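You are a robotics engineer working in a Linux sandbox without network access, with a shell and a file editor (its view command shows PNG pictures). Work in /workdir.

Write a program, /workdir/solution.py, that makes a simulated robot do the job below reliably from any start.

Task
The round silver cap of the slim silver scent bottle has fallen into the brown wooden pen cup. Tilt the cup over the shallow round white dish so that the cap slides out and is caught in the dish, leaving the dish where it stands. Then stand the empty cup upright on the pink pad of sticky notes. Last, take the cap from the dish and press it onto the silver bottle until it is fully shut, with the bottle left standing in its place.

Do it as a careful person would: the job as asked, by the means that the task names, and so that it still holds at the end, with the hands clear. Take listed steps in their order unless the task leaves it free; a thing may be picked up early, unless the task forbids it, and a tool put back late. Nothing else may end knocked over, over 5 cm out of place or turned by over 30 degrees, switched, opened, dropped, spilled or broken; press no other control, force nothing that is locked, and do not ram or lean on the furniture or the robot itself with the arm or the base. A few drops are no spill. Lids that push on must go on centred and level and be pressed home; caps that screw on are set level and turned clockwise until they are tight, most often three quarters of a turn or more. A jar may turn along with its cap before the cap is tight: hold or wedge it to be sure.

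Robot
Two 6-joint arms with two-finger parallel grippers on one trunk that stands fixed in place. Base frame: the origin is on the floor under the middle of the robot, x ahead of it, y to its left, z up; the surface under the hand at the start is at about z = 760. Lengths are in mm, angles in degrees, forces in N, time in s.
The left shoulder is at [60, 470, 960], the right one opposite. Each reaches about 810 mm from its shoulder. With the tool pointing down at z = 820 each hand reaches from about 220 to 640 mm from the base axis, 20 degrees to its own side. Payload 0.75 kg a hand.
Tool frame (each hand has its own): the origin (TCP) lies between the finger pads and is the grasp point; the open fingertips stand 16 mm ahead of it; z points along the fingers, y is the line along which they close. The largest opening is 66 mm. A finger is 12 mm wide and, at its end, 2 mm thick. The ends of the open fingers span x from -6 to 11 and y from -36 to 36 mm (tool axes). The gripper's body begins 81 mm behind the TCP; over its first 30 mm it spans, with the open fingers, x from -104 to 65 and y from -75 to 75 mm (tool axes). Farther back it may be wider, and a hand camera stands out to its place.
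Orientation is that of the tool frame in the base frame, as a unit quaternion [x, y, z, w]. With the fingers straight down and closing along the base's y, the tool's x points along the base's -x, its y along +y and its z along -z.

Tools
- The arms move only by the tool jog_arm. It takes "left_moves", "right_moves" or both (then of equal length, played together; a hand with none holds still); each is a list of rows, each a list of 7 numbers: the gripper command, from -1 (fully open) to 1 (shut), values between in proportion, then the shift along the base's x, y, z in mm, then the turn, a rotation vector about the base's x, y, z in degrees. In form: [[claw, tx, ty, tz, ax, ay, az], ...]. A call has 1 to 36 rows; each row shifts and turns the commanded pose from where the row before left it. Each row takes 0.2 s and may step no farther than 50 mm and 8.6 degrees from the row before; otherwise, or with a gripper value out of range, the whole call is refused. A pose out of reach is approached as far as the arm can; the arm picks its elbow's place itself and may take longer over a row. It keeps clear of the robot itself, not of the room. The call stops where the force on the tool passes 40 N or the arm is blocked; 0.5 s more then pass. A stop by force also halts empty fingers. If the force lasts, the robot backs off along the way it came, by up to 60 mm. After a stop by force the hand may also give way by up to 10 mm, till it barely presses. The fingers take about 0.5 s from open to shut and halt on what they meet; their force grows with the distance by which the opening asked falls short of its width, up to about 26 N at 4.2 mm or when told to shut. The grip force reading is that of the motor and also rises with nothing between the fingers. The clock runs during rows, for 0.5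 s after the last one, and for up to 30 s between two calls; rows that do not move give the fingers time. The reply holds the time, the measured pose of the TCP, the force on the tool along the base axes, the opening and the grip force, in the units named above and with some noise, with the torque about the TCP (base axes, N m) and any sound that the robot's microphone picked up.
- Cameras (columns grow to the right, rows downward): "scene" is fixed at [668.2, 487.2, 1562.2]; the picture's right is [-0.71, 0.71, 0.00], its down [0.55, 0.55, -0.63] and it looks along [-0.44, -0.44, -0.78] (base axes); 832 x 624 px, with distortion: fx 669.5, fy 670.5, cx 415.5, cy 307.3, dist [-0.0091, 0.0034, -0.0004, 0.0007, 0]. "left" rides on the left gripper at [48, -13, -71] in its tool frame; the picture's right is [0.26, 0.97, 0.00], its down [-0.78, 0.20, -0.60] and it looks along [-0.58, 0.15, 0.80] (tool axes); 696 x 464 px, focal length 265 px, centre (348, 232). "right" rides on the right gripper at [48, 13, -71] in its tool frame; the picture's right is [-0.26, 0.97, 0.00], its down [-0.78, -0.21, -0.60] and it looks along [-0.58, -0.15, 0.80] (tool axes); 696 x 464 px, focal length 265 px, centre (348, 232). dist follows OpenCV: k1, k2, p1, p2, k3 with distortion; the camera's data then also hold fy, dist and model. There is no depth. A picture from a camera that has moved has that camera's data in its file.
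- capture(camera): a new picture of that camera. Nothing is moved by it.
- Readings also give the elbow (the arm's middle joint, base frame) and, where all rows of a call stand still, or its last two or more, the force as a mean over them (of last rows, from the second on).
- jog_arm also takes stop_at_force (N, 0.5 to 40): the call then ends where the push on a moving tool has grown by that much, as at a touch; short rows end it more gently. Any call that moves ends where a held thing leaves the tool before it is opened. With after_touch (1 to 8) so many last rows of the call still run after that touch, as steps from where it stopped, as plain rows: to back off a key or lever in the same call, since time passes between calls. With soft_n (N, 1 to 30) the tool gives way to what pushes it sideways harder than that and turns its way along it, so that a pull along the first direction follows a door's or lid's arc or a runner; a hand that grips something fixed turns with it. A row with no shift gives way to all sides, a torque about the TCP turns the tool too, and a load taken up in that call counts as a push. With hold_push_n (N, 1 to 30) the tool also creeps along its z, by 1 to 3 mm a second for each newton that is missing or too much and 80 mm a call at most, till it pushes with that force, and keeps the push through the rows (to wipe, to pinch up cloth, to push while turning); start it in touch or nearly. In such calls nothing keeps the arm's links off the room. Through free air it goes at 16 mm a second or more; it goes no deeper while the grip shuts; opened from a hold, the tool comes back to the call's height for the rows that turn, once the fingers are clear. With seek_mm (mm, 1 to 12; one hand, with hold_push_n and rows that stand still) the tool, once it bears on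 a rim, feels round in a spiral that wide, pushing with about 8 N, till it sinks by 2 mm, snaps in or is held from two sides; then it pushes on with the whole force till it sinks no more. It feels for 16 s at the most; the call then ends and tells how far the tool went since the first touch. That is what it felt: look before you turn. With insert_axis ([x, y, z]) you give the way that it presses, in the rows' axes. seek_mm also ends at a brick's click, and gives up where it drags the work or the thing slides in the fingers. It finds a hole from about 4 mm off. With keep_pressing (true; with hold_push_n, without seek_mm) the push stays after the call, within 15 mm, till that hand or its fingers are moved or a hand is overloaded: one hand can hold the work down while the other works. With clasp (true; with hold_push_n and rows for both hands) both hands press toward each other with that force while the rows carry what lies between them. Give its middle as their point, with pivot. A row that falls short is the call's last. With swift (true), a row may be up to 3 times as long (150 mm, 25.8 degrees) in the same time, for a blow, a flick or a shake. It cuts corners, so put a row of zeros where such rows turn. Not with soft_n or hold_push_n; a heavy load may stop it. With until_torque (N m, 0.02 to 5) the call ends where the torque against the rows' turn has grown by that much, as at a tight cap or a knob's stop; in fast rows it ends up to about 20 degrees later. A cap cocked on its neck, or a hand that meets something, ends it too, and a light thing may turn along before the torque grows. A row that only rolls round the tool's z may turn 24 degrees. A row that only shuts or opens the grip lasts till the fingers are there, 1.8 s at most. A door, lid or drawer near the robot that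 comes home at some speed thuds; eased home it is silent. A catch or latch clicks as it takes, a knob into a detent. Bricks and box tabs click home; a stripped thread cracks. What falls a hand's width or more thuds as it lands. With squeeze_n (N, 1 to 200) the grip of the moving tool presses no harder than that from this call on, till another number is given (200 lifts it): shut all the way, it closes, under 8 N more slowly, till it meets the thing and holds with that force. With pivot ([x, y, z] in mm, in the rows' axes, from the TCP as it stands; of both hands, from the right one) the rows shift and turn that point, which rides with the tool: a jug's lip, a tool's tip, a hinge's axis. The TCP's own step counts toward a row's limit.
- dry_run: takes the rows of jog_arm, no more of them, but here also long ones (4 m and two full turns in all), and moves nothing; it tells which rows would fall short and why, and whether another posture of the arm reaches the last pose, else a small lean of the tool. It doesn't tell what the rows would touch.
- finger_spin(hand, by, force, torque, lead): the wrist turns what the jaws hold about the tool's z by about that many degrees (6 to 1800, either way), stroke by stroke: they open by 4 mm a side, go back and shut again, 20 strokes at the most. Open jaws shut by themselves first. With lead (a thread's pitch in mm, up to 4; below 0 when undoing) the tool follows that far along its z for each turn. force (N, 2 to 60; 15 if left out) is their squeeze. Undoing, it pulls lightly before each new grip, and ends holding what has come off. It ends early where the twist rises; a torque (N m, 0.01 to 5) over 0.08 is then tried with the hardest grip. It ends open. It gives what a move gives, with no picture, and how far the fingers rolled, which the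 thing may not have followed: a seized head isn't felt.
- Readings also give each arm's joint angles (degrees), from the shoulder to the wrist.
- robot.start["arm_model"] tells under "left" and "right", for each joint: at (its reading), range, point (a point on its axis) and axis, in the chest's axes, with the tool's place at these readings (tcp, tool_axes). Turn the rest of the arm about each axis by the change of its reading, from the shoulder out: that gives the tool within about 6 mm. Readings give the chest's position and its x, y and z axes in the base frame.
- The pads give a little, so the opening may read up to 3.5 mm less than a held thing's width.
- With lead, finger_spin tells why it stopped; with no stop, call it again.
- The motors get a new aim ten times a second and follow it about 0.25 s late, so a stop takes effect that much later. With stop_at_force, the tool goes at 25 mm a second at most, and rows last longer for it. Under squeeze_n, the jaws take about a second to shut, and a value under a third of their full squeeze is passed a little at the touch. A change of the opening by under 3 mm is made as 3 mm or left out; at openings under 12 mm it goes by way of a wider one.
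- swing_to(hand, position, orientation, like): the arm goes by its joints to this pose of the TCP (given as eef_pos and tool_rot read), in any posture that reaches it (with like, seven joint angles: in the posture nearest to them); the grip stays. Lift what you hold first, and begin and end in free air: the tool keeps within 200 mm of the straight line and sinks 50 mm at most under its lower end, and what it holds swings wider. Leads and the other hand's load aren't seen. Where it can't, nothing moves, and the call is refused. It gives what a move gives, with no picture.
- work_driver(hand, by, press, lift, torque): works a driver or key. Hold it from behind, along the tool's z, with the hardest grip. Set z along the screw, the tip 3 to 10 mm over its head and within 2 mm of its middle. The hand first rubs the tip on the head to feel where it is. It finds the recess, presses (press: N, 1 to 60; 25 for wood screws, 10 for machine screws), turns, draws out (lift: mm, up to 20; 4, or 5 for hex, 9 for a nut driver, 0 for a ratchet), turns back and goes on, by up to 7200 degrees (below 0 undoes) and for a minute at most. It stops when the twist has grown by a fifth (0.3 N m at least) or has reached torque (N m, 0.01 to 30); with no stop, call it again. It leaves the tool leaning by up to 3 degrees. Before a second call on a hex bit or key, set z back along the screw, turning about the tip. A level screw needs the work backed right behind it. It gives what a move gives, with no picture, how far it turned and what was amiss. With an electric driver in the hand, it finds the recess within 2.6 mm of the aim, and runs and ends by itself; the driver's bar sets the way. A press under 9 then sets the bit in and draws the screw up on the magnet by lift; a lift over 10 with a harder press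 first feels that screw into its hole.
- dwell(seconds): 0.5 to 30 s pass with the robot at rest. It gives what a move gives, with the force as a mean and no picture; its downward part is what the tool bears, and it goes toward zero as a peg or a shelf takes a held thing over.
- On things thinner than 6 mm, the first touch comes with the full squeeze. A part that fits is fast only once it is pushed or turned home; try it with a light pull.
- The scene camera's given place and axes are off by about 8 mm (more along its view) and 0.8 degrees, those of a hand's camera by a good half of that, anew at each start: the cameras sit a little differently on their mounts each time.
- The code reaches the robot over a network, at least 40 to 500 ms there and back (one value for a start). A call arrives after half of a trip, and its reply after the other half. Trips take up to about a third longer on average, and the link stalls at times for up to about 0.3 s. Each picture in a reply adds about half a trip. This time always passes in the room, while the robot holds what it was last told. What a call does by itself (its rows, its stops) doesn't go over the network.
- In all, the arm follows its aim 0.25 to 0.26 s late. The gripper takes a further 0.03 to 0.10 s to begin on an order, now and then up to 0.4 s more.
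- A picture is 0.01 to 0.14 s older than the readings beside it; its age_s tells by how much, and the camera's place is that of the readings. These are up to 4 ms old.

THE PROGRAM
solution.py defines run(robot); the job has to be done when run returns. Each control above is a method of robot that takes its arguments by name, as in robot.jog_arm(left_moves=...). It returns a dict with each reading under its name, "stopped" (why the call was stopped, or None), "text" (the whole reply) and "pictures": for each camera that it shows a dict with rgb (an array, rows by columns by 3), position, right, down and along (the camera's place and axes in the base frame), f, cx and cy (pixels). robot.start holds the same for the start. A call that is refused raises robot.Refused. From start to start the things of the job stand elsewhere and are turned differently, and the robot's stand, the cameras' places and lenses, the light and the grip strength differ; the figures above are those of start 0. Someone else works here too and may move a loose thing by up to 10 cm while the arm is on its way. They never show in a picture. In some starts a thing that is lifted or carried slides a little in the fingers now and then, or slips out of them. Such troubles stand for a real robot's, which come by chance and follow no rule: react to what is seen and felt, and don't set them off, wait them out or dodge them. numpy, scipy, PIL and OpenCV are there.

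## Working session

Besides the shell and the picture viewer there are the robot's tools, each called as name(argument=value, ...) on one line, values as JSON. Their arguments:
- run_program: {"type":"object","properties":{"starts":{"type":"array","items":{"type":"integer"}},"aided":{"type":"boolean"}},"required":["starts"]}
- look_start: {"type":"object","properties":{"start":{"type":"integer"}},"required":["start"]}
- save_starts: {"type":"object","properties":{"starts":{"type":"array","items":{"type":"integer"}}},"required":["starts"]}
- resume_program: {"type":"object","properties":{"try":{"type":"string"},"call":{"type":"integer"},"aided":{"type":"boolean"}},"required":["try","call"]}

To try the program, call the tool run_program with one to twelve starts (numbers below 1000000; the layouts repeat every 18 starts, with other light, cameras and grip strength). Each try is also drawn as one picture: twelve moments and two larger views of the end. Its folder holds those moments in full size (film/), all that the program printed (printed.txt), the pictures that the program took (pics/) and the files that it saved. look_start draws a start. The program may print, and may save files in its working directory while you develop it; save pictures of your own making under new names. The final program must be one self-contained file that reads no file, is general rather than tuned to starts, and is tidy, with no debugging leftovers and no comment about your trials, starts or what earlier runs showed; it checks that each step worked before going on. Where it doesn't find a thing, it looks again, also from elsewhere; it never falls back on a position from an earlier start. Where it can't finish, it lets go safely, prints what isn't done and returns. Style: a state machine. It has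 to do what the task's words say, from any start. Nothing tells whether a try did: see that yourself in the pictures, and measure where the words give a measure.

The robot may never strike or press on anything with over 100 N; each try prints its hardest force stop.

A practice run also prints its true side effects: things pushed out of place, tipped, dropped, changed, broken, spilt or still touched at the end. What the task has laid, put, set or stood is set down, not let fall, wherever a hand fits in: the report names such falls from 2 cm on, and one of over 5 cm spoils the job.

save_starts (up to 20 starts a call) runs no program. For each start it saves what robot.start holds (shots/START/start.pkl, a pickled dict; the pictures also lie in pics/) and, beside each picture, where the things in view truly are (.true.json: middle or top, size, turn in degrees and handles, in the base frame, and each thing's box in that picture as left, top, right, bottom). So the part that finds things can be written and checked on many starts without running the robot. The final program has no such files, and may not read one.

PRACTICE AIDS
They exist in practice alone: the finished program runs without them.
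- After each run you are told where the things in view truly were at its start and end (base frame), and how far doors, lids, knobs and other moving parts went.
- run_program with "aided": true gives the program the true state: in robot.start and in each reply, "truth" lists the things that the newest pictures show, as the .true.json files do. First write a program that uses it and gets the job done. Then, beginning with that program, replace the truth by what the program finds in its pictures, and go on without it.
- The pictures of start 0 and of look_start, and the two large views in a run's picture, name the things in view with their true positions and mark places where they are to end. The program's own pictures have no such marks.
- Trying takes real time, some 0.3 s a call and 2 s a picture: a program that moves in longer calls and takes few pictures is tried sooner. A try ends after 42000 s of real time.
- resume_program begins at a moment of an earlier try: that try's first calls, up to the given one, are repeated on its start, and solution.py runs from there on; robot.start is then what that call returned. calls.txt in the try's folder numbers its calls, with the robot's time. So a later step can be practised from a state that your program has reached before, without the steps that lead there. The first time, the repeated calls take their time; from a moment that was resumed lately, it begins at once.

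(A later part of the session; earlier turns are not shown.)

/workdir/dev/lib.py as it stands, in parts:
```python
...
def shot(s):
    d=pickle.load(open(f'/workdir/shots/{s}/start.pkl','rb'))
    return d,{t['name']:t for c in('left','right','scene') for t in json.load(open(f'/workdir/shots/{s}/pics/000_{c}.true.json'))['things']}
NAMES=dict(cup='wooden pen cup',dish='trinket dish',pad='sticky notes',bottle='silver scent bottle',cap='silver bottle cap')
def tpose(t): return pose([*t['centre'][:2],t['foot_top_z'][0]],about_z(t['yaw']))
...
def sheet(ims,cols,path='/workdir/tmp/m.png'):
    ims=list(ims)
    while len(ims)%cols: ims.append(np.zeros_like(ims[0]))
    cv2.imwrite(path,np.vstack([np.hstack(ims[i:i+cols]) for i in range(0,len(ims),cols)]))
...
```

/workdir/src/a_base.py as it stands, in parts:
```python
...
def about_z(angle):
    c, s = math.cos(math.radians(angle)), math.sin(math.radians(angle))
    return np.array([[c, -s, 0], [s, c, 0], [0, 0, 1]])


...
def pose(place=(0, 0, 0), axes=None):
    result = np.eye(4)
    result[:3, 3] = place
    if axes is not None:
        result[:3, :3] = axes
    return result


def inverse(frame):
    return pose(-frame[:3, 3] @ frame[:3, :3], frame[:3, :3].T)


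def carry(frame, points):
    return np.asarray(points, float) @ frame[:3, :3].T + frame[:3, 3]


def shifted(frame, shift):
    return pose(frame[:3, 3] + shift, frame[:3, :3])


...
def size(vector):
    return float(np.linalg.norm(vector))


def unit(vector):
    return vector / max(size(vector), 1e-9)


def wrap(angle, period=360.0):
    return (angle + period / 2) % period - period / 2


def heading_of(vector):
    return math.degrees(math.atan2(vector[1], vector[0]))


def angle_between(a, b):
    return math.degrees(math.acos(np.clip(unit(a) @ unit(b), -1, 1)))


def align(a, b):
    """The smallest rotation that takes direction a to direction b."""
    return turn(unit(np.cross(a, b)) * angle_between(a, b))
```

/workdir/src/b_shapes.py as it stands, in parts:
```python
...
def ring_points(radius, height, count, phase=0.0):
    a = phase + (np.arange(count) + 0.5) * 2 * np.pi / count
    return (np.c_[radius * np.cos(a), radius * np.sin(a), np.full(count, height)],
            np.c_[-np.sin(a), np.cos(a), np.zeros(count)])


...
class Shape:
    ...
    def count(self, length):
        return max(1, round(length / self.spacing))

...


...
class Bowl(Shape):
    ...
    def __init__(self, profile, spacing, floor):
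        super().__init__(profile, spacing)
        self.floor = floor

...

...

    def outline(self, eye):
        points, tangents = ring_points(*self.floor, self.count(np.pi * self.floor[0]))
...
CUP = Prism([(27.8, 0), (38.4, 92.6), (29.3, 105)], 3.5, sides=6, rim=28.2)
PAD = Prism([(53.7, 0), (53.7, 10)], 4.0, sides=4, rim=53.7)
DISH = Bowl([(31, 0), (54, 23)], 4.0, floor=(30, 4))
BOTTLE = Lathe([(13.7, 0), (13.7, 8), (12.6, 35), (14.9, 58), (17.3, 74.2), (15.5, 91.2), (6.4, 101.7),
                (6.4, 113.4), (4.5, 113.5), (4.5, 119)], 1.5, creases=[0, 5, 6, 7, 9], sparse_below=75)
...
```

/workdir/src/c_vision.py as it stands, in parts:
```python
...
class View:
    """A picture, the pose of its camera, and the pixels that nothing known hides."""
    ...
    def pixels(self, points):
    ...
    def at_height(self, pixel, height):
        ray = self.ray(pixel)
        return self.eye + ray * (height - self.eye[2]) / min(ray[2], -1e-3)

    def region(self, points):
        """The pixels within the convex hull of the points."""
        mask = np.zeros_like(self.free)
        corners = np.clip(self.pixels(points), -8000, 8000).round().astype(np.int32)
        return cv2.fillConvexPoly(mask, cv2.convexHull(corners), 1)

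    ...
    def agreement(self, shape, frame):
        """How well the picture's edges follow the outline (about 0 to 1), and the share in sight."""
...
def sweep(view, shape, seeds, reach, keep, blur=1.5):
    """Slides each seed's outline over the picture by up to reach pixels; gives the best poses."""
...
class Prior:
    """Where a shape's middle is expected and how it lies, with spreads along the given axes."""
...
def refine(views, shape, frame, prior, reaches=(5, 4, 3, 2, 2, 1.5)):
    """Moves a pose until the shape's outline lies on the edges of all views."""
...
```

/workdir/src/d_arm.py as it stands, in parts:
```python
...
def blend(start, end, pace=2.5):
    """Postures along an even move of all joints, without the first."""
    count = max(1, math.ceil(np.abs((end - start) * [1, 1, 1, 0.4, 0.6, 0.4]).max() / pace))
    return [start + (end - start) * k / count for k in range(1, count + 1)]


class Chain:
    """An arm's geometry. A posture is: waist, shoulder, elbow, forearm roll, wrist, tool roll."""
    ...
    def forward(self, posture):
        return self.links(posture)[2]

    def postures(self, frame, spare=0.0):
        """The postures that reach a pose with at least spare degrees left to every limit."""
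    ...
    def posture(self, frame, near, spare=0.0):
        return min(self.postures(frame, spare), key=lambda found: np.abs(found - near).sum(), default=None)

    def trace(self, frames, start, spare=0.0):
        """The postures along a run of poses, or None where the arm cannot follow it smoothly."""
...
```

View /workdir/tmp/m.png

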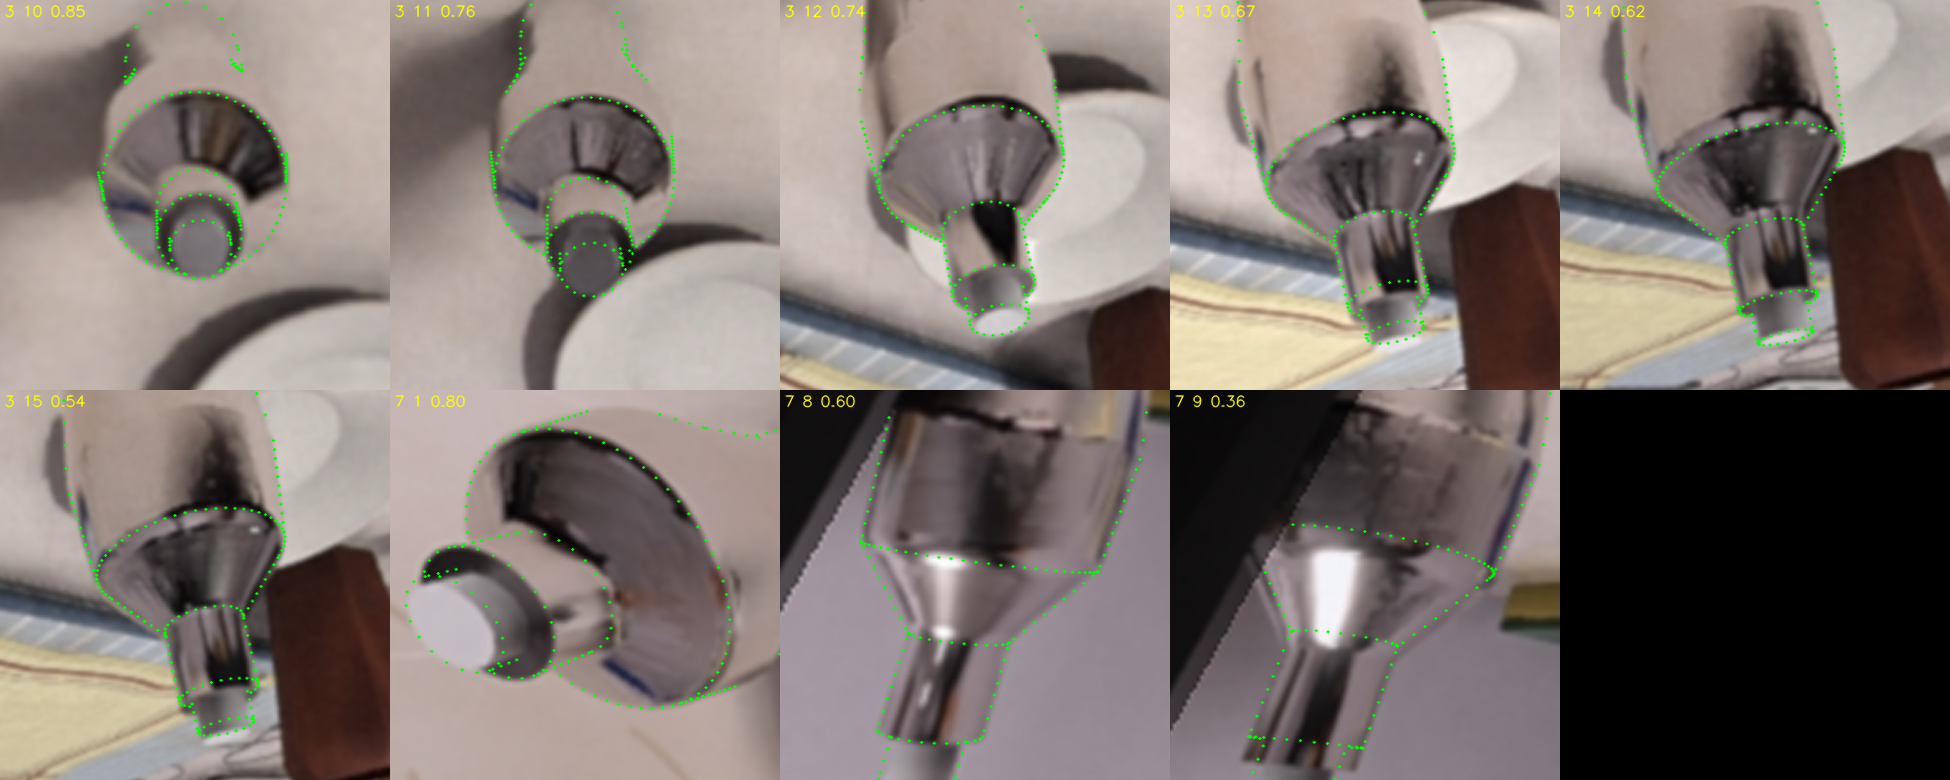

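```bash
cd /workdir && ls src dev && python3 - <<'E'
s=open('src/b_shapes.py').read()
if 'def distance' not in s:
    s=s.replace('''        return max(1, round(length / self.spacing))
''','''        return max(1, round(length / self.spacing))

    def distance(self, points):
        """Roughly how far points lie outside the solid."""
        heights = points[..., 2]
        side = np.hypot(points[..., 0], points[..., 1]) - np.interp(heights, self.profile[:, 1], self.profile[:, 0])
        ends = np.maximum(-heights, heights - self.height)
        return np.where((side > 0) & (ends > 0), np.hypot(side, ends), np.maximum(side, ends))
''')
    s=s.replace('''        self.floor = floor

''','''        self.floor = floor

    def surface(self, radii):
        return np.interp(radii, [self.floor[0] + 2, self.radius - 1], [8, self.height + 1])

    def distance(self, points):
        radii = np.hypot(points[..., 0], points[..., 1])
        above = points[..., 2] - self.surface(radii)
        side = radii - self.radius - 1
        return np.where(side > 0, np.hypot(side, np.maximum(above, 0)), above * np.interp(radii, [25, 35], [1, 0.8]))

''')
    open('src/b_shapes.py','w').write(s)
E
cat > src/e_room.py <<'E'
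# ---------------------------------------------------------------- keeping clear

def finger_corners(opening):
    """Points on both fingers in the tool's frame, and the room that each of them needs."""
    depths = np.array([16, 8, 0, -8, -16, -27, -38, -50, -70])
    sides = np.interp(depths, [-70, -25, 16], [-28, -17, -3]), np.interp(depths, [-70, -15, 16], [28, 14.5, 8.5])
    faces = np.interp(depths, [-70, -25, -10], [6, 4, 0]), np.interp(depths, [-50, -15, 16], [30, 15.5, 2.5])
    points = np.vstack([np.c_[x, sign * (opening / 2 + y), depths] for x in sides for y in faces for sign in (1, -1)])
    return points, np.interp(points[:, 2], [-50, -15, 16], [8, 4, 1])


class Load:
    """A held thing and its pose in the tool's frame."""

    def __init__(self, shape, frame):
        self.shape, self.frame = shape, frame
        rings = np.linspace(0, shape.height, 2 + int(shape.height / 20))
        radii = np.interp(rings, shape.profile[:, 1], shape.profile[:, 0])
        self.points = carry(frame, np.vstack([shape.hull] + [ring_points(r, z, 12)[0] for r, z in zip(radii, rings)]))

    def tool_for(self, frame):
        """The tool's pose that puts the thing at the given pose."""
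        return frame @ inverse(self.frame)


class Room:
    """What a hand has to keep clear of: the table, the robot's own deck, the things of the
    job, and the unknown clutter that may stand behind them."""
    DECK_EDGE, DECK_TOP = 195.0, 835.0
    LOW_CLUTTER, TALL_CLUTTER = 12.0, 130.0

    def __init__(self, things):
        self.things = {shape: inverse(frame) for shape, frame in things.items()}
        self.back = max(frame[0, 3] for frame in things.values()) + 90

    def distances(self, points, skip=()):
        x, z = points[..., 0], points[..., 2]
        found = np.minimum(z - TABLE, np.maximum(x - self.DECK_EDGE, z - self.DECK_TOP))
        found = np.minimum(found, np.maximum(self.back - x, z - TABLE - self.TALL_CLUTTER))
        for shape, into in self.things.items():
            if shape not in skip:
                found = np.minimum(found, shape.distance(carry(into, points)))
        return found

    def clearance(self, arm, path, opening=66.0, load=None, touching=()):
        """The least room to spare along a path; fingers and load may meet the things in touching."""
        links = [arm.links(posture) for posture in path]
        tools = np.array([tool for _, _, tool in links])
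        forearm = np.array([np.linspace(wrist, elbow, 8) for elbow, wrist, _ in links])

        def placed(points):
            return points @ tools[:, :3, :3].transpose(0, 2, 1) + tools[:, None, :3, 3]

        body = placed(arm.body)
        fingers, needs = finger_corners(opening)
        spare = [self.distances(body) - 8, body[..., 2] - TABLE - self.LOW_CLUTTER, self.distances(forearm) - 45,
                 self.distances(placed(fingers), touching) - needs]
        if load:
            spare.append(self.distances(placed(load.points), touching))
        return min(float(gaps.min()) for gaps in spare)


def raised(arm, posture, lift):
    """A posture with the tool higher up, drawn in towards the shoulder as far as need be."""
    frame = arm.forward(posture)
    inward = unit((arm.shoulder - arm.links(posture)[1]) * [1, 1, 0])
    for draw in (0, 20, 50):
        found = arm.posture(shifted(frame, UP * lift + inward * draw), posture)
        if found is not None:
            return found
    return posture - [0, lift / 8, 0, 0, 0, 0]


def route(arm, room, start, goal, opening=66.0, load=None, steepest=180.0):
    """A path through free air, over whatever is in the way, or None."""
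    ends = min(room.clearance(arm, [posture], opening, load) for posture in (start, goal))
    best, best_merit = None, -math.inf
    for first, last in ((0, 0), (40, 0), (0, 40), (40, 40), (100, 0), (0, 100), (100, 40), (40, 100), (100, 100),
                        (170, 100), (100, 170), (170, 170)):
        corners = [start, *[raised(arm, p, lift) for p, lift in ((start, first), (goal, last)) if lift], goal]
        path = [posture for a, b in zip(corners, corners[1:]) for posture in blend(a, b)]
        if load and max(angle_between((arm.forward(p) @ load.frame)[:3, 2], UP) for p in path) > steepest:
            continue
        spare = room.clearance(arm, path, opening, load)
        midway = room.clearance(arm, path[3:-3], opening, load) if len(path) > 6 else math.inf
        merit = min(spare - ends, 0) * (ends < 25) + min(midway, 30) - 0.15 * len(path)
        if spare > min(ends - 2, 6) and merit > best_merit:
            best, best_merit = path, merit
            if midway >= 30 and spare > min(ends - 2, 20):
                break
    return best


E
cat > src/f_plans.py <<'E'
# ---------------------------------------------------------------- plans

class Move:
    """A straight approach that an arm can make: its first posture, its poses and its merit."""

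    def __init__(self, arm, path, spare):
        self.arm, self.path, self.spare = arm, path, spare
        self.start, self.end = arm.forward(path[0]), arm.forward(path[-1])
        leeway = min(arm.leeway(posture) for posture in path)
        wrist = min(abs(posture[4]) for posture in path)
        twist = abs(path[-1][3]) + abs(path[-1][5])
        self.merit = min(spare, 8) + 0.3 * min(leeway, 30) + 0.5 * min(wrist, 25) - 0.01 * twist


def feasible(arm, room, frames, opening, load=None, touching=(), least=0.0):
    """The better way for an arm to run through the poses with room to spare, or None."""
    if not arm.postures(frames[-1], 8):
        return None
    moves = []
    for start in arm.postures(frames[0], 6):
        path = arm.trace(frames[1:], start, 6)
        if path and min(abs(posture[4]) for posture in [start, *path]) > arm.STRAIGHT_WRIST + 2:
            spare = moves[0].spare if moves else room.clearance(arm, [start, *path], opening, load, touching)
            if spare < least:
                return None
            moves.append(Move(arm, [start, *path], spare))
    return best_of(moves)


def best_of(plans):
    return max((plan for plan in plans if plan), key=lambda plan: plan.merit, default=None)


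def flat(frame):
    """The level direction in which a pose's z points."""
    return unit(frame[:3, 2] * [1, 1, 0])


def cup_approach(grasp):
    return [shifted(grasp, UP * rise - flat(grasp) * back) for back, rise in ((75, 14), (50, 6), (25, 2), (0, 0))]


def cup_grasps(arm, room, cup):
    """Grasps from the side, low down where the cup is slim, with the fingers on two of its corners."""
    radial = arm.radial(cup[:3, 3])
    for side, skew, (pitch, height) in itertools.product(range(6), (0, -5, 5), ((36, 30), (33, 34), (40, 32))):
        heading = heading_of(cup[:3, 0]) + 60 * side + skew
        if abs(wrap(heading - radial)) > 85:
            continue
        axes = aim(heading, pitch)
        grasp = pose(cup[:3, 3] + UP * height - axes @ [3, 0, 4], axes)
        frames = cup_approach(grasp)
        move = feasible(arm, room, frames, 66, touching=[CUP])
        if move and arm.trace([shifted(grasp, UP * 20)], move.path[-1], 6):
            move.merit -= 0.5 * abs(skew) + 0.2 * abs(pitch - 35)
            yield move


def cup_stand(arm, room, load, pad):
    """How to set the held cup down on the pad and draw the hand away."""
    upright = align(load.frame[:3, 2], UP)
    moves = []
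    for heading in arm.radial(pad[:3, 3]) + np.arange(-75, 76, 15):
        axes = about_z(heading - heading_of(upright[:, 2])) @ upright
        down = pose(pad[:3, 3] + UP * PAD.height - axes @ load.frame[:3, 3], axes)
        move = feasible(arm, room, [shifted(down, UP * rise) for rise in (30, 15, 0)], 54, load, touching=[PAD])
        away = move and arm.trace(cup_approach(down)[::-1], move.path[-1], 6)
        if away and room.clearance(arm, away) > 0 and min(abs(posture[4]) for posture in away) > arm.STRAIGHT_WRIST:
            moves.append(move)
    return best_of(moves)


def tipped(load, heading, pitch, side, tilt):
    """The tool's axes at which the held cup leans by tilt, rolled over to the given side."""
    axis = load.frame[:3, 2]
    lowest = min(pitch, 178 - tilt - math.degrees(math.asin(-axis[2])))
    down = math.radians(lowest)
    cosine = (math.cos(math.radians(tilt)) + axis[2] * math.sin(down)) / (math.hypot(*axis[:2]) * math.cos(down))
    return aim(heading, lowest, side * math.degrees(math.acos(np.clip(cosine, -1, 1))) - heading_of(-axis))


def cup_pour(arm, room, load, dish, tilts, short=30.0):
    """A roll of the cup through the tilts, with its lip low over the near side of the dish."""
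    mouth = carry(load.frame, UP * CUP.height)
    moves = []
    radial = arm.radial(dish[:3, 3])
    for heading, pitch, side in itertools.product(radial + np.arange(-60, 61, 15), (0, 8, 16), (1, -1)):
        way = unit(tipped(load, heading, pitch, side, SLIDING_TILT) @ load.frame[:3, 2] * [1, 1, 0])
        frames, heights = [], []
        for tilt in tilts:
            axes = tipped(load, heading, pitch, side, tilt)
            axis = axes @ load.frame[:3, 2]
            lip = axes @ mouth + unit(axis * axis[2] - UP) * 25
            height = np.interp(tilt, [50, 90, 110], [150, 65, 33])
            frame = pose(dish[:3, 3] - way * short + UP * height - lip, axes)
            points = carry(frame, np.vstack([arm.body, load.points]))
            for _ in range(3):
                rise = max(0.0, 11 - room.distances(points, [BOTTLE]).min())
                frame, points, height = shifted(frame, UP * rise), points + UP * rise, height + rise
            frames.append(frame)
            heights.append(height)
        move = feasible(arm, room, frames, 54, load, least=-1.5)
        if move:
            move.drop = np.interp(SLIDING_TILT, tilts, heights)
            bottle = Room({BOTTLE: inverse(room.things[BOTTLE])}).distances
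            move.bottle = min(bottle(carry(f, np.vstack([arm.body, load.points]))).min() for f in frames)
            move.merit -= move.drop + 0.3 * heights[-1]
            move.heights, move.way, move.info = heights, way, (heading - radial, pitch, side)
            moves.append(move)
    return best_of(moves)


SLIDING_TILT = 122.0
E
cat > dev/t7.py <<'E'
from lib import *
arms=[Chain('left'),Chain('right')]
for a in arms: a.STRAIGHT_WRIST=8
SH=dict(cup=CUP,dish=DISH,pad=PAD,bottle=BOTTLE)
for s in range(18):
    st,tr=shot(s); W={SH[k]:tpose(tr[NAMES[k]]) for k in SH}; room=Room(W); rest=Room({k:v for k,v in W.items() if k is not CUP})
    for arm in arms:
        t=time.time(); g=best_of(cup_grasps(arm,room,W[CUP]))
        if not g: continue
        load=Load(CUP,inverse(g.end)@W[CUP]); t1=time.time()
        p=cup_pour(arm,rest,load,W[DISH],[50,70,90,100,110,116,122,128,134]); t2=time.time(); d=cup_stand(arm,rest,load,W[PAD])
        print(s,arm.name,'grasp',round(g.merit,1),round(g.spare,1),g.path[-1].round(),'pour',p and (round(p.merit),np.round(p.info),np.round(p.heights[4:]),round(p.spare,1),round(heading_of(p.way)),p.path[-1].round()),'stand',d and round(d.merit,1),np.round([t1-t,t2-t1,time.time()-t2],2))
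E
cd dev && python3 t7.py | sed 's/array//g; s/np.float64//g; s/  */ /g'
```

```text
dev:
__pycache__
ba.py
boxpnp.py
e1.py
e2.py
e3.py
e4.py
e5.py
e6.py
e7.py
g1.py
g2.py
g3.py
g4.py
g5.py
g6.py
g7.py
geo.py
lib.py
mont.py
spy.py
t1.py
t2.py
t3.py
t4.py
t5.py
t6.py
xlib.py

src:
a_base.py
b_shapes.py
c_vision.py
d_arm.py
0 left grasp 27.6 8.2 [ 28. 31. 129. -27. -38. 11.] pour (-47, ([-60., 16., -1.]), ([42., 46., 51., 51., 57.]), 2.9, 39, ([34., 41., 97., 94., 72., 28.])) stand 28.4 [0.02 0.18 0.02]
1 left grasp 22.7 7.6 [ 8. 25. 149. -47. -53. 5.] pour (-45, ([-60., 16., -1.]), ([42., 46., 51., 51., 57.]), 2.9, 40, ([ 29., 31., 120., 95., 75., 15.])) stand 28.3 [0.02 0.19 0.01]
2 left grasp 27.7 8.2 [ 38. 31. 128. -15. -36. 6.] pour (-49, ([-30., 16., -1.]), ([42., 46., 51., 51., 57.]), 2.9, 73, ([ 39., 46., 87., 125., 45., 24.])) stand 28.5 [0.02 0.17 0.02]
3 left grasp 28.4 8.2 [ 49. 32. 126. 30. -36. -13.] pour (-50, ([-30., 16., -1.]), ([42., 46., 51., 51., 57.]), 2.9, 68, ([ 44., 48., 82., 123., 43., 27.])) stand 29.0 [0.03 0.17 0.02]
4 left grasp 24.8 5.2 [ 50. 38. 108. 28. -25. -18.] pour (-50, ([-30., 16., -1.]), ([42., 46., 51., 51., 57.]), 2.9, 58, ([ 54., 51., 77., 120., 42., 30.])) stand 28.9 [0.02 0.15 0.02]
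4 right grasp 21.3 8.2 [ 63. 55. 70. 97. -32. -75.] pour (-46, ([45., 16., 1.]), ([42., 46., 51., 51., 57.]), 2.9, -53, ([ 38., 36., 110., 112., 63., 18.])) stand None [0.01 0.19 0. ]
5 left grasp 21.0 8.2 [ 62. 56. 68. 110. -56. -68.] pour (-56, ([-15., 16., -1.]), ([42., 46., 51., 51., 57.]), 2.9, 73, ([ 58., 56., 66., 140., 26., 19.])) stand 29.5 [0.01 0.12 0.02]
5 right grasp 18.8 8.2 [ 61. 55. 71. 101. -40. -72.] pour (-45, ([45., 16., 1.]), ([42., 46., 51., 51., 57.]), 2.9, -57, ([ 33., 35., 112., 112., 63., 17.])) stand None [0.01 0.18 0. ]
6 left grasp 27.9 8.2 [ 18. 34. 119. -90. -53. 32.] pour (-48, ([-30., 16., -1.]), ([42., 46., 51., 51., 57.]), 2.9, 67, ([ 44., 41., 97., 129., 48., 18.])) stand 28.8 [0.02 0.18 0.02]
7 left grasp 25.5 8.2 [ 3. 26. 146. -77. -55. 10.] pour (-45, ([60., 16., 1.]), ([42., 46., 51., 51., 57.]), 2.9, -134, ([ 63., 34., 114., -95., 74., -19.])) stand 28.3 [0.02 0.21 0.01]
8 left grasp 25.9 8.2 [ 29. 42. 99. 52. -25. -36.] pour (-49, ([-45., 16., -1.]), ([42., 46., 51., 51., 57.]), 2.9, 61, ([ 32., 47., 85., 106., 57., 32.])) stand 29.5 [0.02 0.18 0.02]
9 left grasp 27.4 8.2 [ 25. 36. 114. -100. -57. 36.] pour (-48, ([-30., 16., -1.]), ([42., 46., 51., 51., 57.]), 2.9, 59, ([ 52., 42., 96., 128., 48., 18.])) stand 28.4 [0.02 0.17 0.02]
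9 right grasp 7.4 0.6 [ 61. 54. 68. 51. 13. -60.] pour (-49, ([-30., 16., -1.]), ([44., 48., 51., 58., 68.]), 2.9, -169, ([ 64., 40., 105., -135., 59., -10.])) stand None [0.01 0.19 0. ]
10 left grasp 26.4 8.2 [ 48. 27. 139. 64. -50. -15.] pour (-46, ([-30., 16., -1.]), ([42., 46., 51., 51., 57.]), 2.9, 92, ([ 18., 35., 111., 132., 54., 10.])) stand 28.5 [0.02 0.2 0.02]
11 left grasp 28.5 8.2 [ 53. 36. 115. 25. -29. -14.] pour None stand 21.9 [0.03 0.11 0.01]
11 right grasp 21.9 8.2 [ 68. 54. 74. 98. -38. -70.] pour (-49, ([-30., 16., 1.]), ([42., 46., 51., 51., 57.]), 2.9, -134, ([ 57., 38., 105., 56., -54., 136.])) stand 18.2 [0.02 0.18 0. ]
12 left grasp 27.8 8.2 [ 46. 31. 128. 31. -38. -13.] pour (-49, ([-30., 16., -1.]), ([42., 46., 51., 51., 57.]), 2.9, 68, ([ 44., 45., 90., 126., 46., 22.])) stand 29.4 [0.03 0.17 0.02]
13 left grasp 27.5 8.2 [ 54. 36. 115. 106. -61. -34.] pour (-45, ([45., 16., 1.]), ([42., 46., 51., 51., 57.]), 2.9, -156, ([ 66., 33., 115., -113., 64., -15.])) stand 28.5 [0.03 0.2 0.01]
14 left grasp 26.0 8.2 [ 48. 40. 103. 103. -58. -44.] pour (-47, ([-30., 16., -1.]), ([42., 46., 51., 51., 57.]), 2.9, 76, ([ 36., 39., 102., 130., 50., 15.])) stand 28.4 [0.03 0.18 0.01]
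15 left grasp 28.5 8.2 [ 49. 32. 123. 45. -37. -20.] pour (-51, ([-60., 16., -1.]), ([42., 46., 51., 51., 57.]), 2.9, 39, ([37., 56., 66., 90., 69., 46.])) stand 28.5 [0.02 0.17 0.01]
16 left grasp 28.1 8.2 [ 25. 29. 132. -74. -50. 22.] pour (-46, ([45., 16., 1.]), ([42., 46., 51., 51., 57.]), 2.9, -158, ([ 67., 37., 107., -111., 62., -20.])) stand 28.1 [0.02 0.19 0.01]
17 left grasp 27.9 8.2 [ 27. 35. 116. -80. -47. 34.] pour (-51, ([-45., 16., -1.]), ([42., 46., 51., 51., 57.]), 2.3, 54, ([ 40., 53., 73., 102., 55., 40.])) stand 29.5 [0.03 0.16 0.02]
```

```bash
cd /workdir && cat > dev/t8.py <<'E'
from lib import *
arm=Chain('left')
dish=pose([450,100,760]); room=Room({DISH:dish}); room.back=2000
def height(load,p,side,tilt,short):
    way=unit(tipped(load,0,p,side,122)@load.frame[:3,2]*[1,1,0]); axes=tipped(load,0,p,side,tilt); axis=axes@load.frame[:3,2]
    lip=axes@carry(load.frame,UP*105)+unit(axis*axis[2]-UP)*25; h=15
    P=np.vstack([arm.body,load.points]); pts=carry(pose(dish[:3,3]-way*short+UP*h-lip,axes),P)
    for _ in range(5):
        r=max(0,8-room.distances(pts).min()); pts=pts+UP*r; h+=r
    return round(h),P[room.distances(pts).argmin()].round()
for g,h in[(36,30),(30,38),(33,34),(40,24),(44,20),(38,26)]:
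    axes=aim(0,g); G=pose(UP*h-axes@[3,0,4],axes); load=Load(CUP,inverse(G)); print('g,h',g,h,'body low',carry(G,arm.body)[:,2].min().round())
    for short in(30,15):
        print('   short',short,[(p,[height(load,p,1,t,short)[0] for t in(110,116,122,130)]) for p in(-16,-8,0,8,16,24)], height(load,-8,1,122,short)[1])
E
cd dev && python3 t8.py
```

```text
g,h 36 30 body low 22.0
   short 30 [(-16, [73, 62, 66, 73]), (-8, [55, 60, 65, 71]), (0, [51, 56, 59, 63]), (8, [43, 47, 50, 55]), (16, [38, 39, 44, 52]), (24, [37, 36, 41, 49])] [-104.  -23. -106.]
   short 15 [(-16, [81, 73, 69, 76]), (-8, [68, 58, 59, 64]), (0, [50, 54, 58, 64]), (8, [47, 52, 56, 57]), (16, [41, 45, 46, 47]), (24, [35, 34, 36, 49])] [-104.  -23.  -88.]
g,h 30 38 body low 20.0
   short 30 [(-16, [71, 68, 73, 80]), (-8, [51, 56, 60, 66]), (0, [48, 53, 59, 65]), (8, [44, 50, 55, 56]), (16, [40, 44, 45, 39]), (24, [38, 36, 35, 41])] [-104.  -23.  -88.]
   short 15 [(-16, [81, 74, 71, 75]), (-8, [69, 58, 64, 70]), (0, [43, 46, 48, 49]), (8, [34, 34, 32, 34]), (16, [31, 27, 23, 25]), (24, [31, 26, 23, 21])] [-104.  -23.  -88.]
g,h 33 34 body low 21.0
   short 30 [(-16, [72, 68, 73, 78]), (-8, [55, 60, 65, 71]), (0, [47, 51, 54, 60]), (8, [40, 46, 51, 59]), (16, [38, 42, 47, 48]), (24, [38, 36, 40, 51])] [-104.  -23. -106.]
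   short 15 [(-16, [81, 72, 65, 72]), (-8, [69, 60, 64, 69]), (0, [49, 54, 59, 64]), (8, [43, 47, 45, 39]), (16, [34, 31, 30, 25]), (24, [30, 26, 23, 26])] [-104.  -23.  -88.]
g,h 40 24 body low 23.0
   short 30 [(-16, [71, 67, 74, 80]), (-8, [54, 59, 64, 67]), (0, [45, 50, 55, 62]), (8, [42, 47, 52, 53]), (16, [38, 42, 42, 56]), (24, [38, 37, 42, 56])] [-104.  -23. -125.]
   short 15 [(-16, [81, 72, 68, 72]), (-8, [68, 58, 63, 71]), (0, [49, 53, 57, 60]), (8, [43, 47, 51, 57]), (16, [41, 45, 48, 55]), (24, [38, 42, 48, 55])] [-104.  -23. -106.]
g,h 44 20 body low 25.0
   short 30 [(-16, [78, 64, 68, 74]), (-8, [57, 62, 67, 74]), (0, [53, 56, 60, 61]), (8, [44, 48, 49, 57]), (16, [38, 41, 47, 55]), (24, [38, 40, 47, 55])] [-104.  -23. -125.]
   short 15 [(-16, [82, 73, 67, 76]), (-8, [67, 58, 62, 67]), (0, [54, 57, 61, 66]), (8, [49, 54, 54, 59]), (16, [42, 43, 48, 59]), (24, [38, 43, 48, 59])] [-104.  -23. -106.]
g,h 38 26 body low 21.0
   short 30 [(-16, [69, 67, 72, 78]), (-8, [50, 55, 60, 66]), (0, [47, 52, 58, 65]), (8, [43, 49, 53, 51]), (16, [38, 42, 41, 49]), (24, [38, 37, 38, 50])] [-104.  -23. -106.]
   short 15 [(-16, [80, 72, 70, 75]), (-8, [67, 57, 62, 68]), (0, [46, 50, 54, 59]), (8, [44, 49, 53, 58]), (16, [42, 46, 49, 56]), (24, [38, 37, 44, 56])] [-104.  -23. -106.]
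```

```bash
cd /workdir && cat > dev/t9.py <<'E'
from lib import *
SH=dict(cup=CUP,dish=DISH,pad=PAD,bottle=BOTTLE)
def on_table(view,shape,frame):
    mid=view.at_height(view.pixels(carry(frame,shape.middle)),TABLE+shape.middle[2]); return pose(mid-shape.middle,frame[:3,:3])
def tint(view,shape,frame):
    inner=view.region(carry(frame,shape.middle+(shape.hull-shape.middle)*.75))*view.free
    return np.median(view.image[inner>0],0) if inner.any() else np.ones(3)
ims=[]
for s in range(20):
    st,tr=shot(s); v=View(st['pictures']['scene']); t=time.time()
    white=np.median(v.image[v.region([[x,y,TABLE] for x in(280,520) for y in(-250,450)])>0],0)
    found=[]
    for k,sh in SH.items():
        yaws=np.arange(0,360/sh.sides,15) if isinstance(sh,Prism) else [0]
        seeds=[pose((x,y,TABLE),about_z(a)) for x in np.arange(290,720,90) for y in np.arange(-360,680,90) for a in yaws]
        res=[]
        for f in sweep(v,sh,seeds,42,30 if len(yaws)>1 else 14,1.0):
            f=on_table(v,sh,f)
            if any(size(f[:2,3]-g[:2,3])<12 for _,g in res): continue
            f=refine([v],sh,f,Prior(f,[10,10,3],.7),(3,2,1.5)); a,seen=v.agreement(sh,f); res.append((a*seen**.5,f))
        T=tpose(tr[NAMES[k]]); good=[r for r in res if size(r[1][:2,3]-T[:2,3])<30]; bad=[r for r in res if size(r[1][:2,3]-T[:2,3])>=30]
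        g=max(good,key=lambda r:r[0],default=None); b=max(bad,key=lambda r:r[0],default=None)
        print(s,k,g and f'{g[0]:.2f} {(g[1][:2,3]-T[:2,3]).round()} {tint(v,sh,g[1])/white}','| bad',b and f'{b[0]:.2f} {b[1][:2,3].round()} {tint(v,sh,b[1])/white}')
        if g: found.append((sh,g[1]))
    if s in(2,5,8,11,13,15,16,17): ims.append(draw(v,found,[*tr[NAMES['dish']]['centre'][:2],800],1.3,495,400,str(s)))
print(time.time()-t); sheet(ims,4)
E
cd dev && python3 t9.py | sort -k2,2 -k1,1n
```

```text
1.8674046993255615
0 bottle 0.77 [0. 3.] [0.85 0.82 0.79] | bad 0.36 [471. 103.] [0.58 0.58 0.58]
1 bottle 0.74 [-13.  13.] [0.82 0.77 0.73] | bad 0.42 [548. 259.] [1.09 1.07 0.91]
2 bottle 0.77 [-2. -4.] [0.67 0.61 0.59] | bad 0.37 [643. 142.] [0.77 0.81 0.81]
3 bottle 0.61 [2. 7.] [0.64 0.6  0.57] | bad 0.36 [531.  -2.] [0.56 0.55 0.54]
4 bottle 0.57 [-9. -3.] [0.69 0.67 0.63] | bad 0.47 [566. 111.] [0.65 0.71 0.75]
5 bottle 0.61 [  9. -12.] [0.76 0.71 0.69] | bad 0.35 [ 484. -109.] [0.6  0.57 0.57]
6 bottle 0.71 [ -4. -21.] [0.93 0.91 0.86] | bad 0.47 [662. 157.] [1.01 1.02 0.84]
7 bottle 0.75 [-10.  18.] [0.88 0.83 0.79] | bad 0.46 [516. 348.] [0.56 0.6  0.66]
8 bottle 0.75 [-13.  22.] [0.8  0.77 0.73] | bad 0.34 [701. 174.] [1.05 1.07 0.88]
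9 bottle 0.64 [-7. -6.] [0.58 0.53 0.5 ] | bad 0.34 [598. 158.] [0.51 0.55 0.58]
10 bottle 0.70 [-5. -3.] [0.72 0.68 0.65] | bad 0.36 [ 634. -280.] [0.38 0.37 0.38]
11 bottle 0.75 [ 11. -12.] [0.84 0.79 0.76] | bad 0.33 [ 271. -222.] [0.17 0.15 0.16]
12 bottle 0.89 [-3. 10.] [0.69 0.64 0.64] | bad 0.30 [ 549. -157.] [0.51 0.47 0.47]
13 bottle 0.63 [18.  6.] [0.62 0.58 0.56] | bad 0.38 [517.  24.] [0.58 0.55 0.54]
14 bottle 0.70 [-6. -0.] [0.8  0.75 0.71] | bad 0.37 [530.  95.] [0.5  0.5  0.49]
15 bottle 0.79 [8. 7.] [0.66 0.62 0.62] | bad 0.36 [ 486. -144.] [0.77 0.76 0.75]
16 bottle None | bad 0.29 [352. 196.] [0.28 0.15 0.12]
17 bottle 0.41 [ -3. -28.] [0.95 0.91 0.86] | bad 0.36 [ 528. -350.] [0.61 0.62 0.63]
18 bottle 0.71 [-24.  -7.] [0.71 0.67 0.67] | bad 0.38 [384. -54.] [0.49 0.46 0.45]
19 bottle 0.64 [-10. -14.] [0.86 0.82 0.79] | bad 0.53 [527. 308.] [0.78 0.86 0.9 ]
0 cup 1.11 [ 0. -0.] [0.23 0.12 0.1 ] | bad 0.43 [443. 366.] [0.97 0.76 0.89]
1 cup 1.05 [-12.   4.] [0.24 0.13 0.11] | bad 0.50 [374. 570.] [1.19 0.93 1.08]
2 cup 1.20 [-1.  0.] [0.23 0.12 0.1 ] | bad 0.39 [592.  17.] [1.03 1.02 1.03]
3 cup 1.12 [0. 4.] [0.26 0.15 0.12] | bad 0.39 [652.  19.] [0.97 1.01 0.93]
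4 cup 1.06 [-7.  2.] [0.17 0.08 0.06] | bad 0.42 [575. 110.] [0.72 0.77 0.73]
5 cup 1.07 [ 10. -10.] [0.21 0.1  0.09] | bad 0.35 [601.  -8.] [0.98 0.98 0.98]
6 cup 1.26 [  1. -16.] [0.29 0.16 0.13] | bad 0.53 [643. 195.] [0.9  0.96 0.89]
7 cup 1.26 [-10.   1.] [0.3  0.16 0.13] | bad 0.54 [661. -30.] [0.15 0.31 0.59]
8 cup 0.99 [-7. 14.] [0.12 0.05 0.03] | bad 0.42 [510. 380.] [1.09 0.87 0.98]
9 cup 1.21 [-5. -2.] [0.26 0.14 0.12] | bad 0.45 [400. 141.] [0.36 0.33 0.34]
10 cup 1.16 [ 1. -6.] [0.28 0.15 0.12] | bad 0.52 [ 679. -162.] [0.31 0.31 0.31]
11 cup 0.80 [ 8. -5.] [0.24 0.12 0.1 ] | bad 0.38 [644.  61.] [0.86 0.94 0.9 ]
12 cup 1.24 [-5. 10.] [0.25 0.13 0.11] | bad 0.37 [378. 389.] [0.64 0.61 0.62]
13 cup 1.15 [10.  1.] [0.24 0.13 0.1 ] | bad 0.40 [693. -83.] [0.19 0.26 0.41]
14 cup 1.14 [-8. -6.] [0.2  0.1  0.08] | bad 0.42 [ 634. -192.] [0.51 0.51 0.5 ]
15 cup 1.24 [13.  6.] [0.25 0.14 0.11] | bad 0.40 [542.  84.] [0.92 0.92 0.92]
16 cup 1.19 [ 9. -2.] [0.26 0.14 0.11] | bad 0.31 [ 475. -177.] [0.98 0.98 0.98]
17 cup 1.18 [ -1. -11.] [0.26 0.13 0.1 ] | bad 0.46 [445. 249.] [1.   0.76 0.89]
18 cup 1.14 [-13. -11.] [0.26 0.15 0.12] | bad 0.32 [413. 210.] [0.26 0.15 0.12]
19 cup 1.00 [-8. -3.] [0.19 0.1  0.08] | bad 0.58 [373. 573.] [1.13 0.9  1.05]
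0 dish 0.98 [-0.  1.] [1.03 1.08 1.09] | bad 0.32 [ 582. -240.] [0.48 0.47 0.48]
1 dish 0.86 [-13.   8.] [1.09 1.13 1.13] | bad 0.41 [261. 591.] [1.46 1.59 1.64]
2 dish 0.99 [-2. -2.] [0.98 1.   0.99] | bad 0.37 [ 232. -150.] [0.28 0.26 0.25]
3 dish 1.02 [-0.  5.] [0.93 0.97 0.96] | bad 0.33 [ 511. -224.] [0.61 0.6  0.59]
4 dish 0.93 [-8.  1.] [1.12 1.18 1.16] | bad 0.37 [ 625. -406.] [0.8  0.83 0.81]
5 dish 0.97 [  8. -11.] [1.05 1.08 1.07] | bad 0.40 [470. 149.] [0.73 0.53 0.63]
6 dish 0.95 [ -2. -18.] [1.18 1.25 1.23] | bad 0.44 [ 348. -454.] [0.63 0.62 0.62]
7 dish 0.88 [-11.   5.] [1.12 1.16 1.17] | bad 0.42 [ 591. -555.] [0.44 0.43 0.46]
8 dish 0.89 [-12.  18.] [1.1  1.16 1.14] | bad 0.33 [200. 101.] [0.25 0.27 0.27]
9 dish 0.97 [-9. -6.] [1.07 1.11 1.11] | bad 0.34 [375. 137.] [0.4  0.38 0.38]
10 dish 0.79 [-4. -5.] [0.95 0.98 0.98] | bad 0.58 [552. 221.] [0.97 1.   1.  ]
11 dish 0.90 [10. -8.] [1.07 1.1  1.1 ] | bad 0.37 [ 685. -237.] [0.82 0.89 0.95]
12 dish 0.81 [-2.  8.] [1.04 1.07 1.08] | bad 0.31 [623. 255.] [0.82 0.89 0.94]
13 dish 0.84 [16.  3.] [1.03 1.08 1.09] | bad 0.59 [387.  95.] [1.05 1.09 1.1 ]
14 dish 0.93 [-8. -4.] [1.01 1.05 1.05] | bad 0.30 [630. -85.] [0.86 0.86 0.84]
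15 dish 0.96 [9. 8.] [0.94 0.97 0.97] | bad 0.46 [ 409. -170.] [1.25 1.34 1.32]
16 dish 0.94 [ 4. -2.] [1.01 1.05 1.05] | bad 0.60 [389.  31.] [1.01 1.04 1.05]
17 dish 0.85 [  1. -20.] [0.85 0.89 0.89] | bad 0.36 [ 636. -210.] [0.91 0.92 0.9 ]
18 dish 0.75 [-19.  -6.] [1.03 1.07 1.08] | bad 0.35 [409. -60.] [1.27 1.43 1.43]
19 dish 0.95 [-9. -6.] [1.07 1.11 1.12] | bad 0.41 [ 531. -509.] [0.26 0.4  0.31]
0 pad 0.92 [ 1. -0.] [0.97 0.76 0.89] | bad 0.60 [556. -26.] [0.71 0.78 0.84]
1 pad 0.83 [-11.   2.] [1.18 0.93 1.07] | bad 0.55 [659. -50.] [0.16 0.25 0.46]
2 pad 0.88 [-2.  0.] [0.95 0.71 0.83] | bad 0.67 [712. 103.] [1.07 1.07 0.89]
3 pad 0.64 [1. 5.] [1.09 0.88 0.99] | bad 0.69 [ 657. -121.] [0.86 0.98 1.03]
4 pad 0.66 [-4.  2.] [1.29 1.02 1.16] | bad 0.77 [ 601. -174.] [0.74 0.82 0.86]
5 pad 1.14 [ 9. -8.] [0.73 0.52 0.62] | bad 0.58 [665. 112.] [0.83 0.91 0.97]
6 pad 0.69 [  6. -14.] [1.27 1.01 1.15] | bad 0.52 [659. 319.] [0.96 1.08 1.14]
7 pad 0.68 [-8. -2.] [1.07 0.82 0.96] | bad 0.90 [547. 442.] [0.85 0.92 0.99]
8 pad 0.68 [-4. 16.] [1.11 0.89 1.  ] | bad 0.69 [621. 245.] [0.34 0.25 0.23]
9 pad 1.18 [-8. -1.] [0.91 0.68 0.8 ] | bad 0.74 [599. -81.] [0.85 0.93 1.  ]
10 pad 0.68 [  6. -10.] [0.86 0.64 0.76] | bad 0.75 [601. 570.] [0.1  0.09 0.1 ]
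11 pad 0.99 [10. -6.] [1.06 0.8  0.94] | bad 0.80 [ 672. -239.] [0.83 0.9  0.96]
12 pad 0.66 [2. 2.] [0.84 0.61 0.73] | bad 0.64 [540. 435.] [0.1  0.09 0.1 ]
13 pad 0.46 [12. 11.] [0.95 0.74 0.86] | bad 0.63 [488. 256.] [0.48 0.46 0.47]
14 pad 0.83 [-2. -6.] [1.09 0.86 0.99] | bad 0.59 [600.   3.] [0.79 0.89 0.96]
15 pad 1.15 [14. 11.] [1.03 0.79 0.91] | bad 0.76 [572. 534.] [0.36 0.55 0.52]
16 pad 1.04 [12. -3.] [1.06 0.82 0.95] | bad 0.71 [506. 475.] [0.09 0.08 0.09]
17 pad 1.17 [  1. -13.] [1.02 0.78 0.91] | bad 0.70 [673. 139.] [1.19 1.23 1.03]
18 pad 0.90 [-23.   1.] [1.09 0.84 0.98] | bad 0.71 [474. 480.] [0.09 0.08 0.09]
19 pad 1.14 [-8.  2.] [1.13 0.9  1.05] | bad 0.69 [486. 584.] [0.12 0.12 0.12]
```

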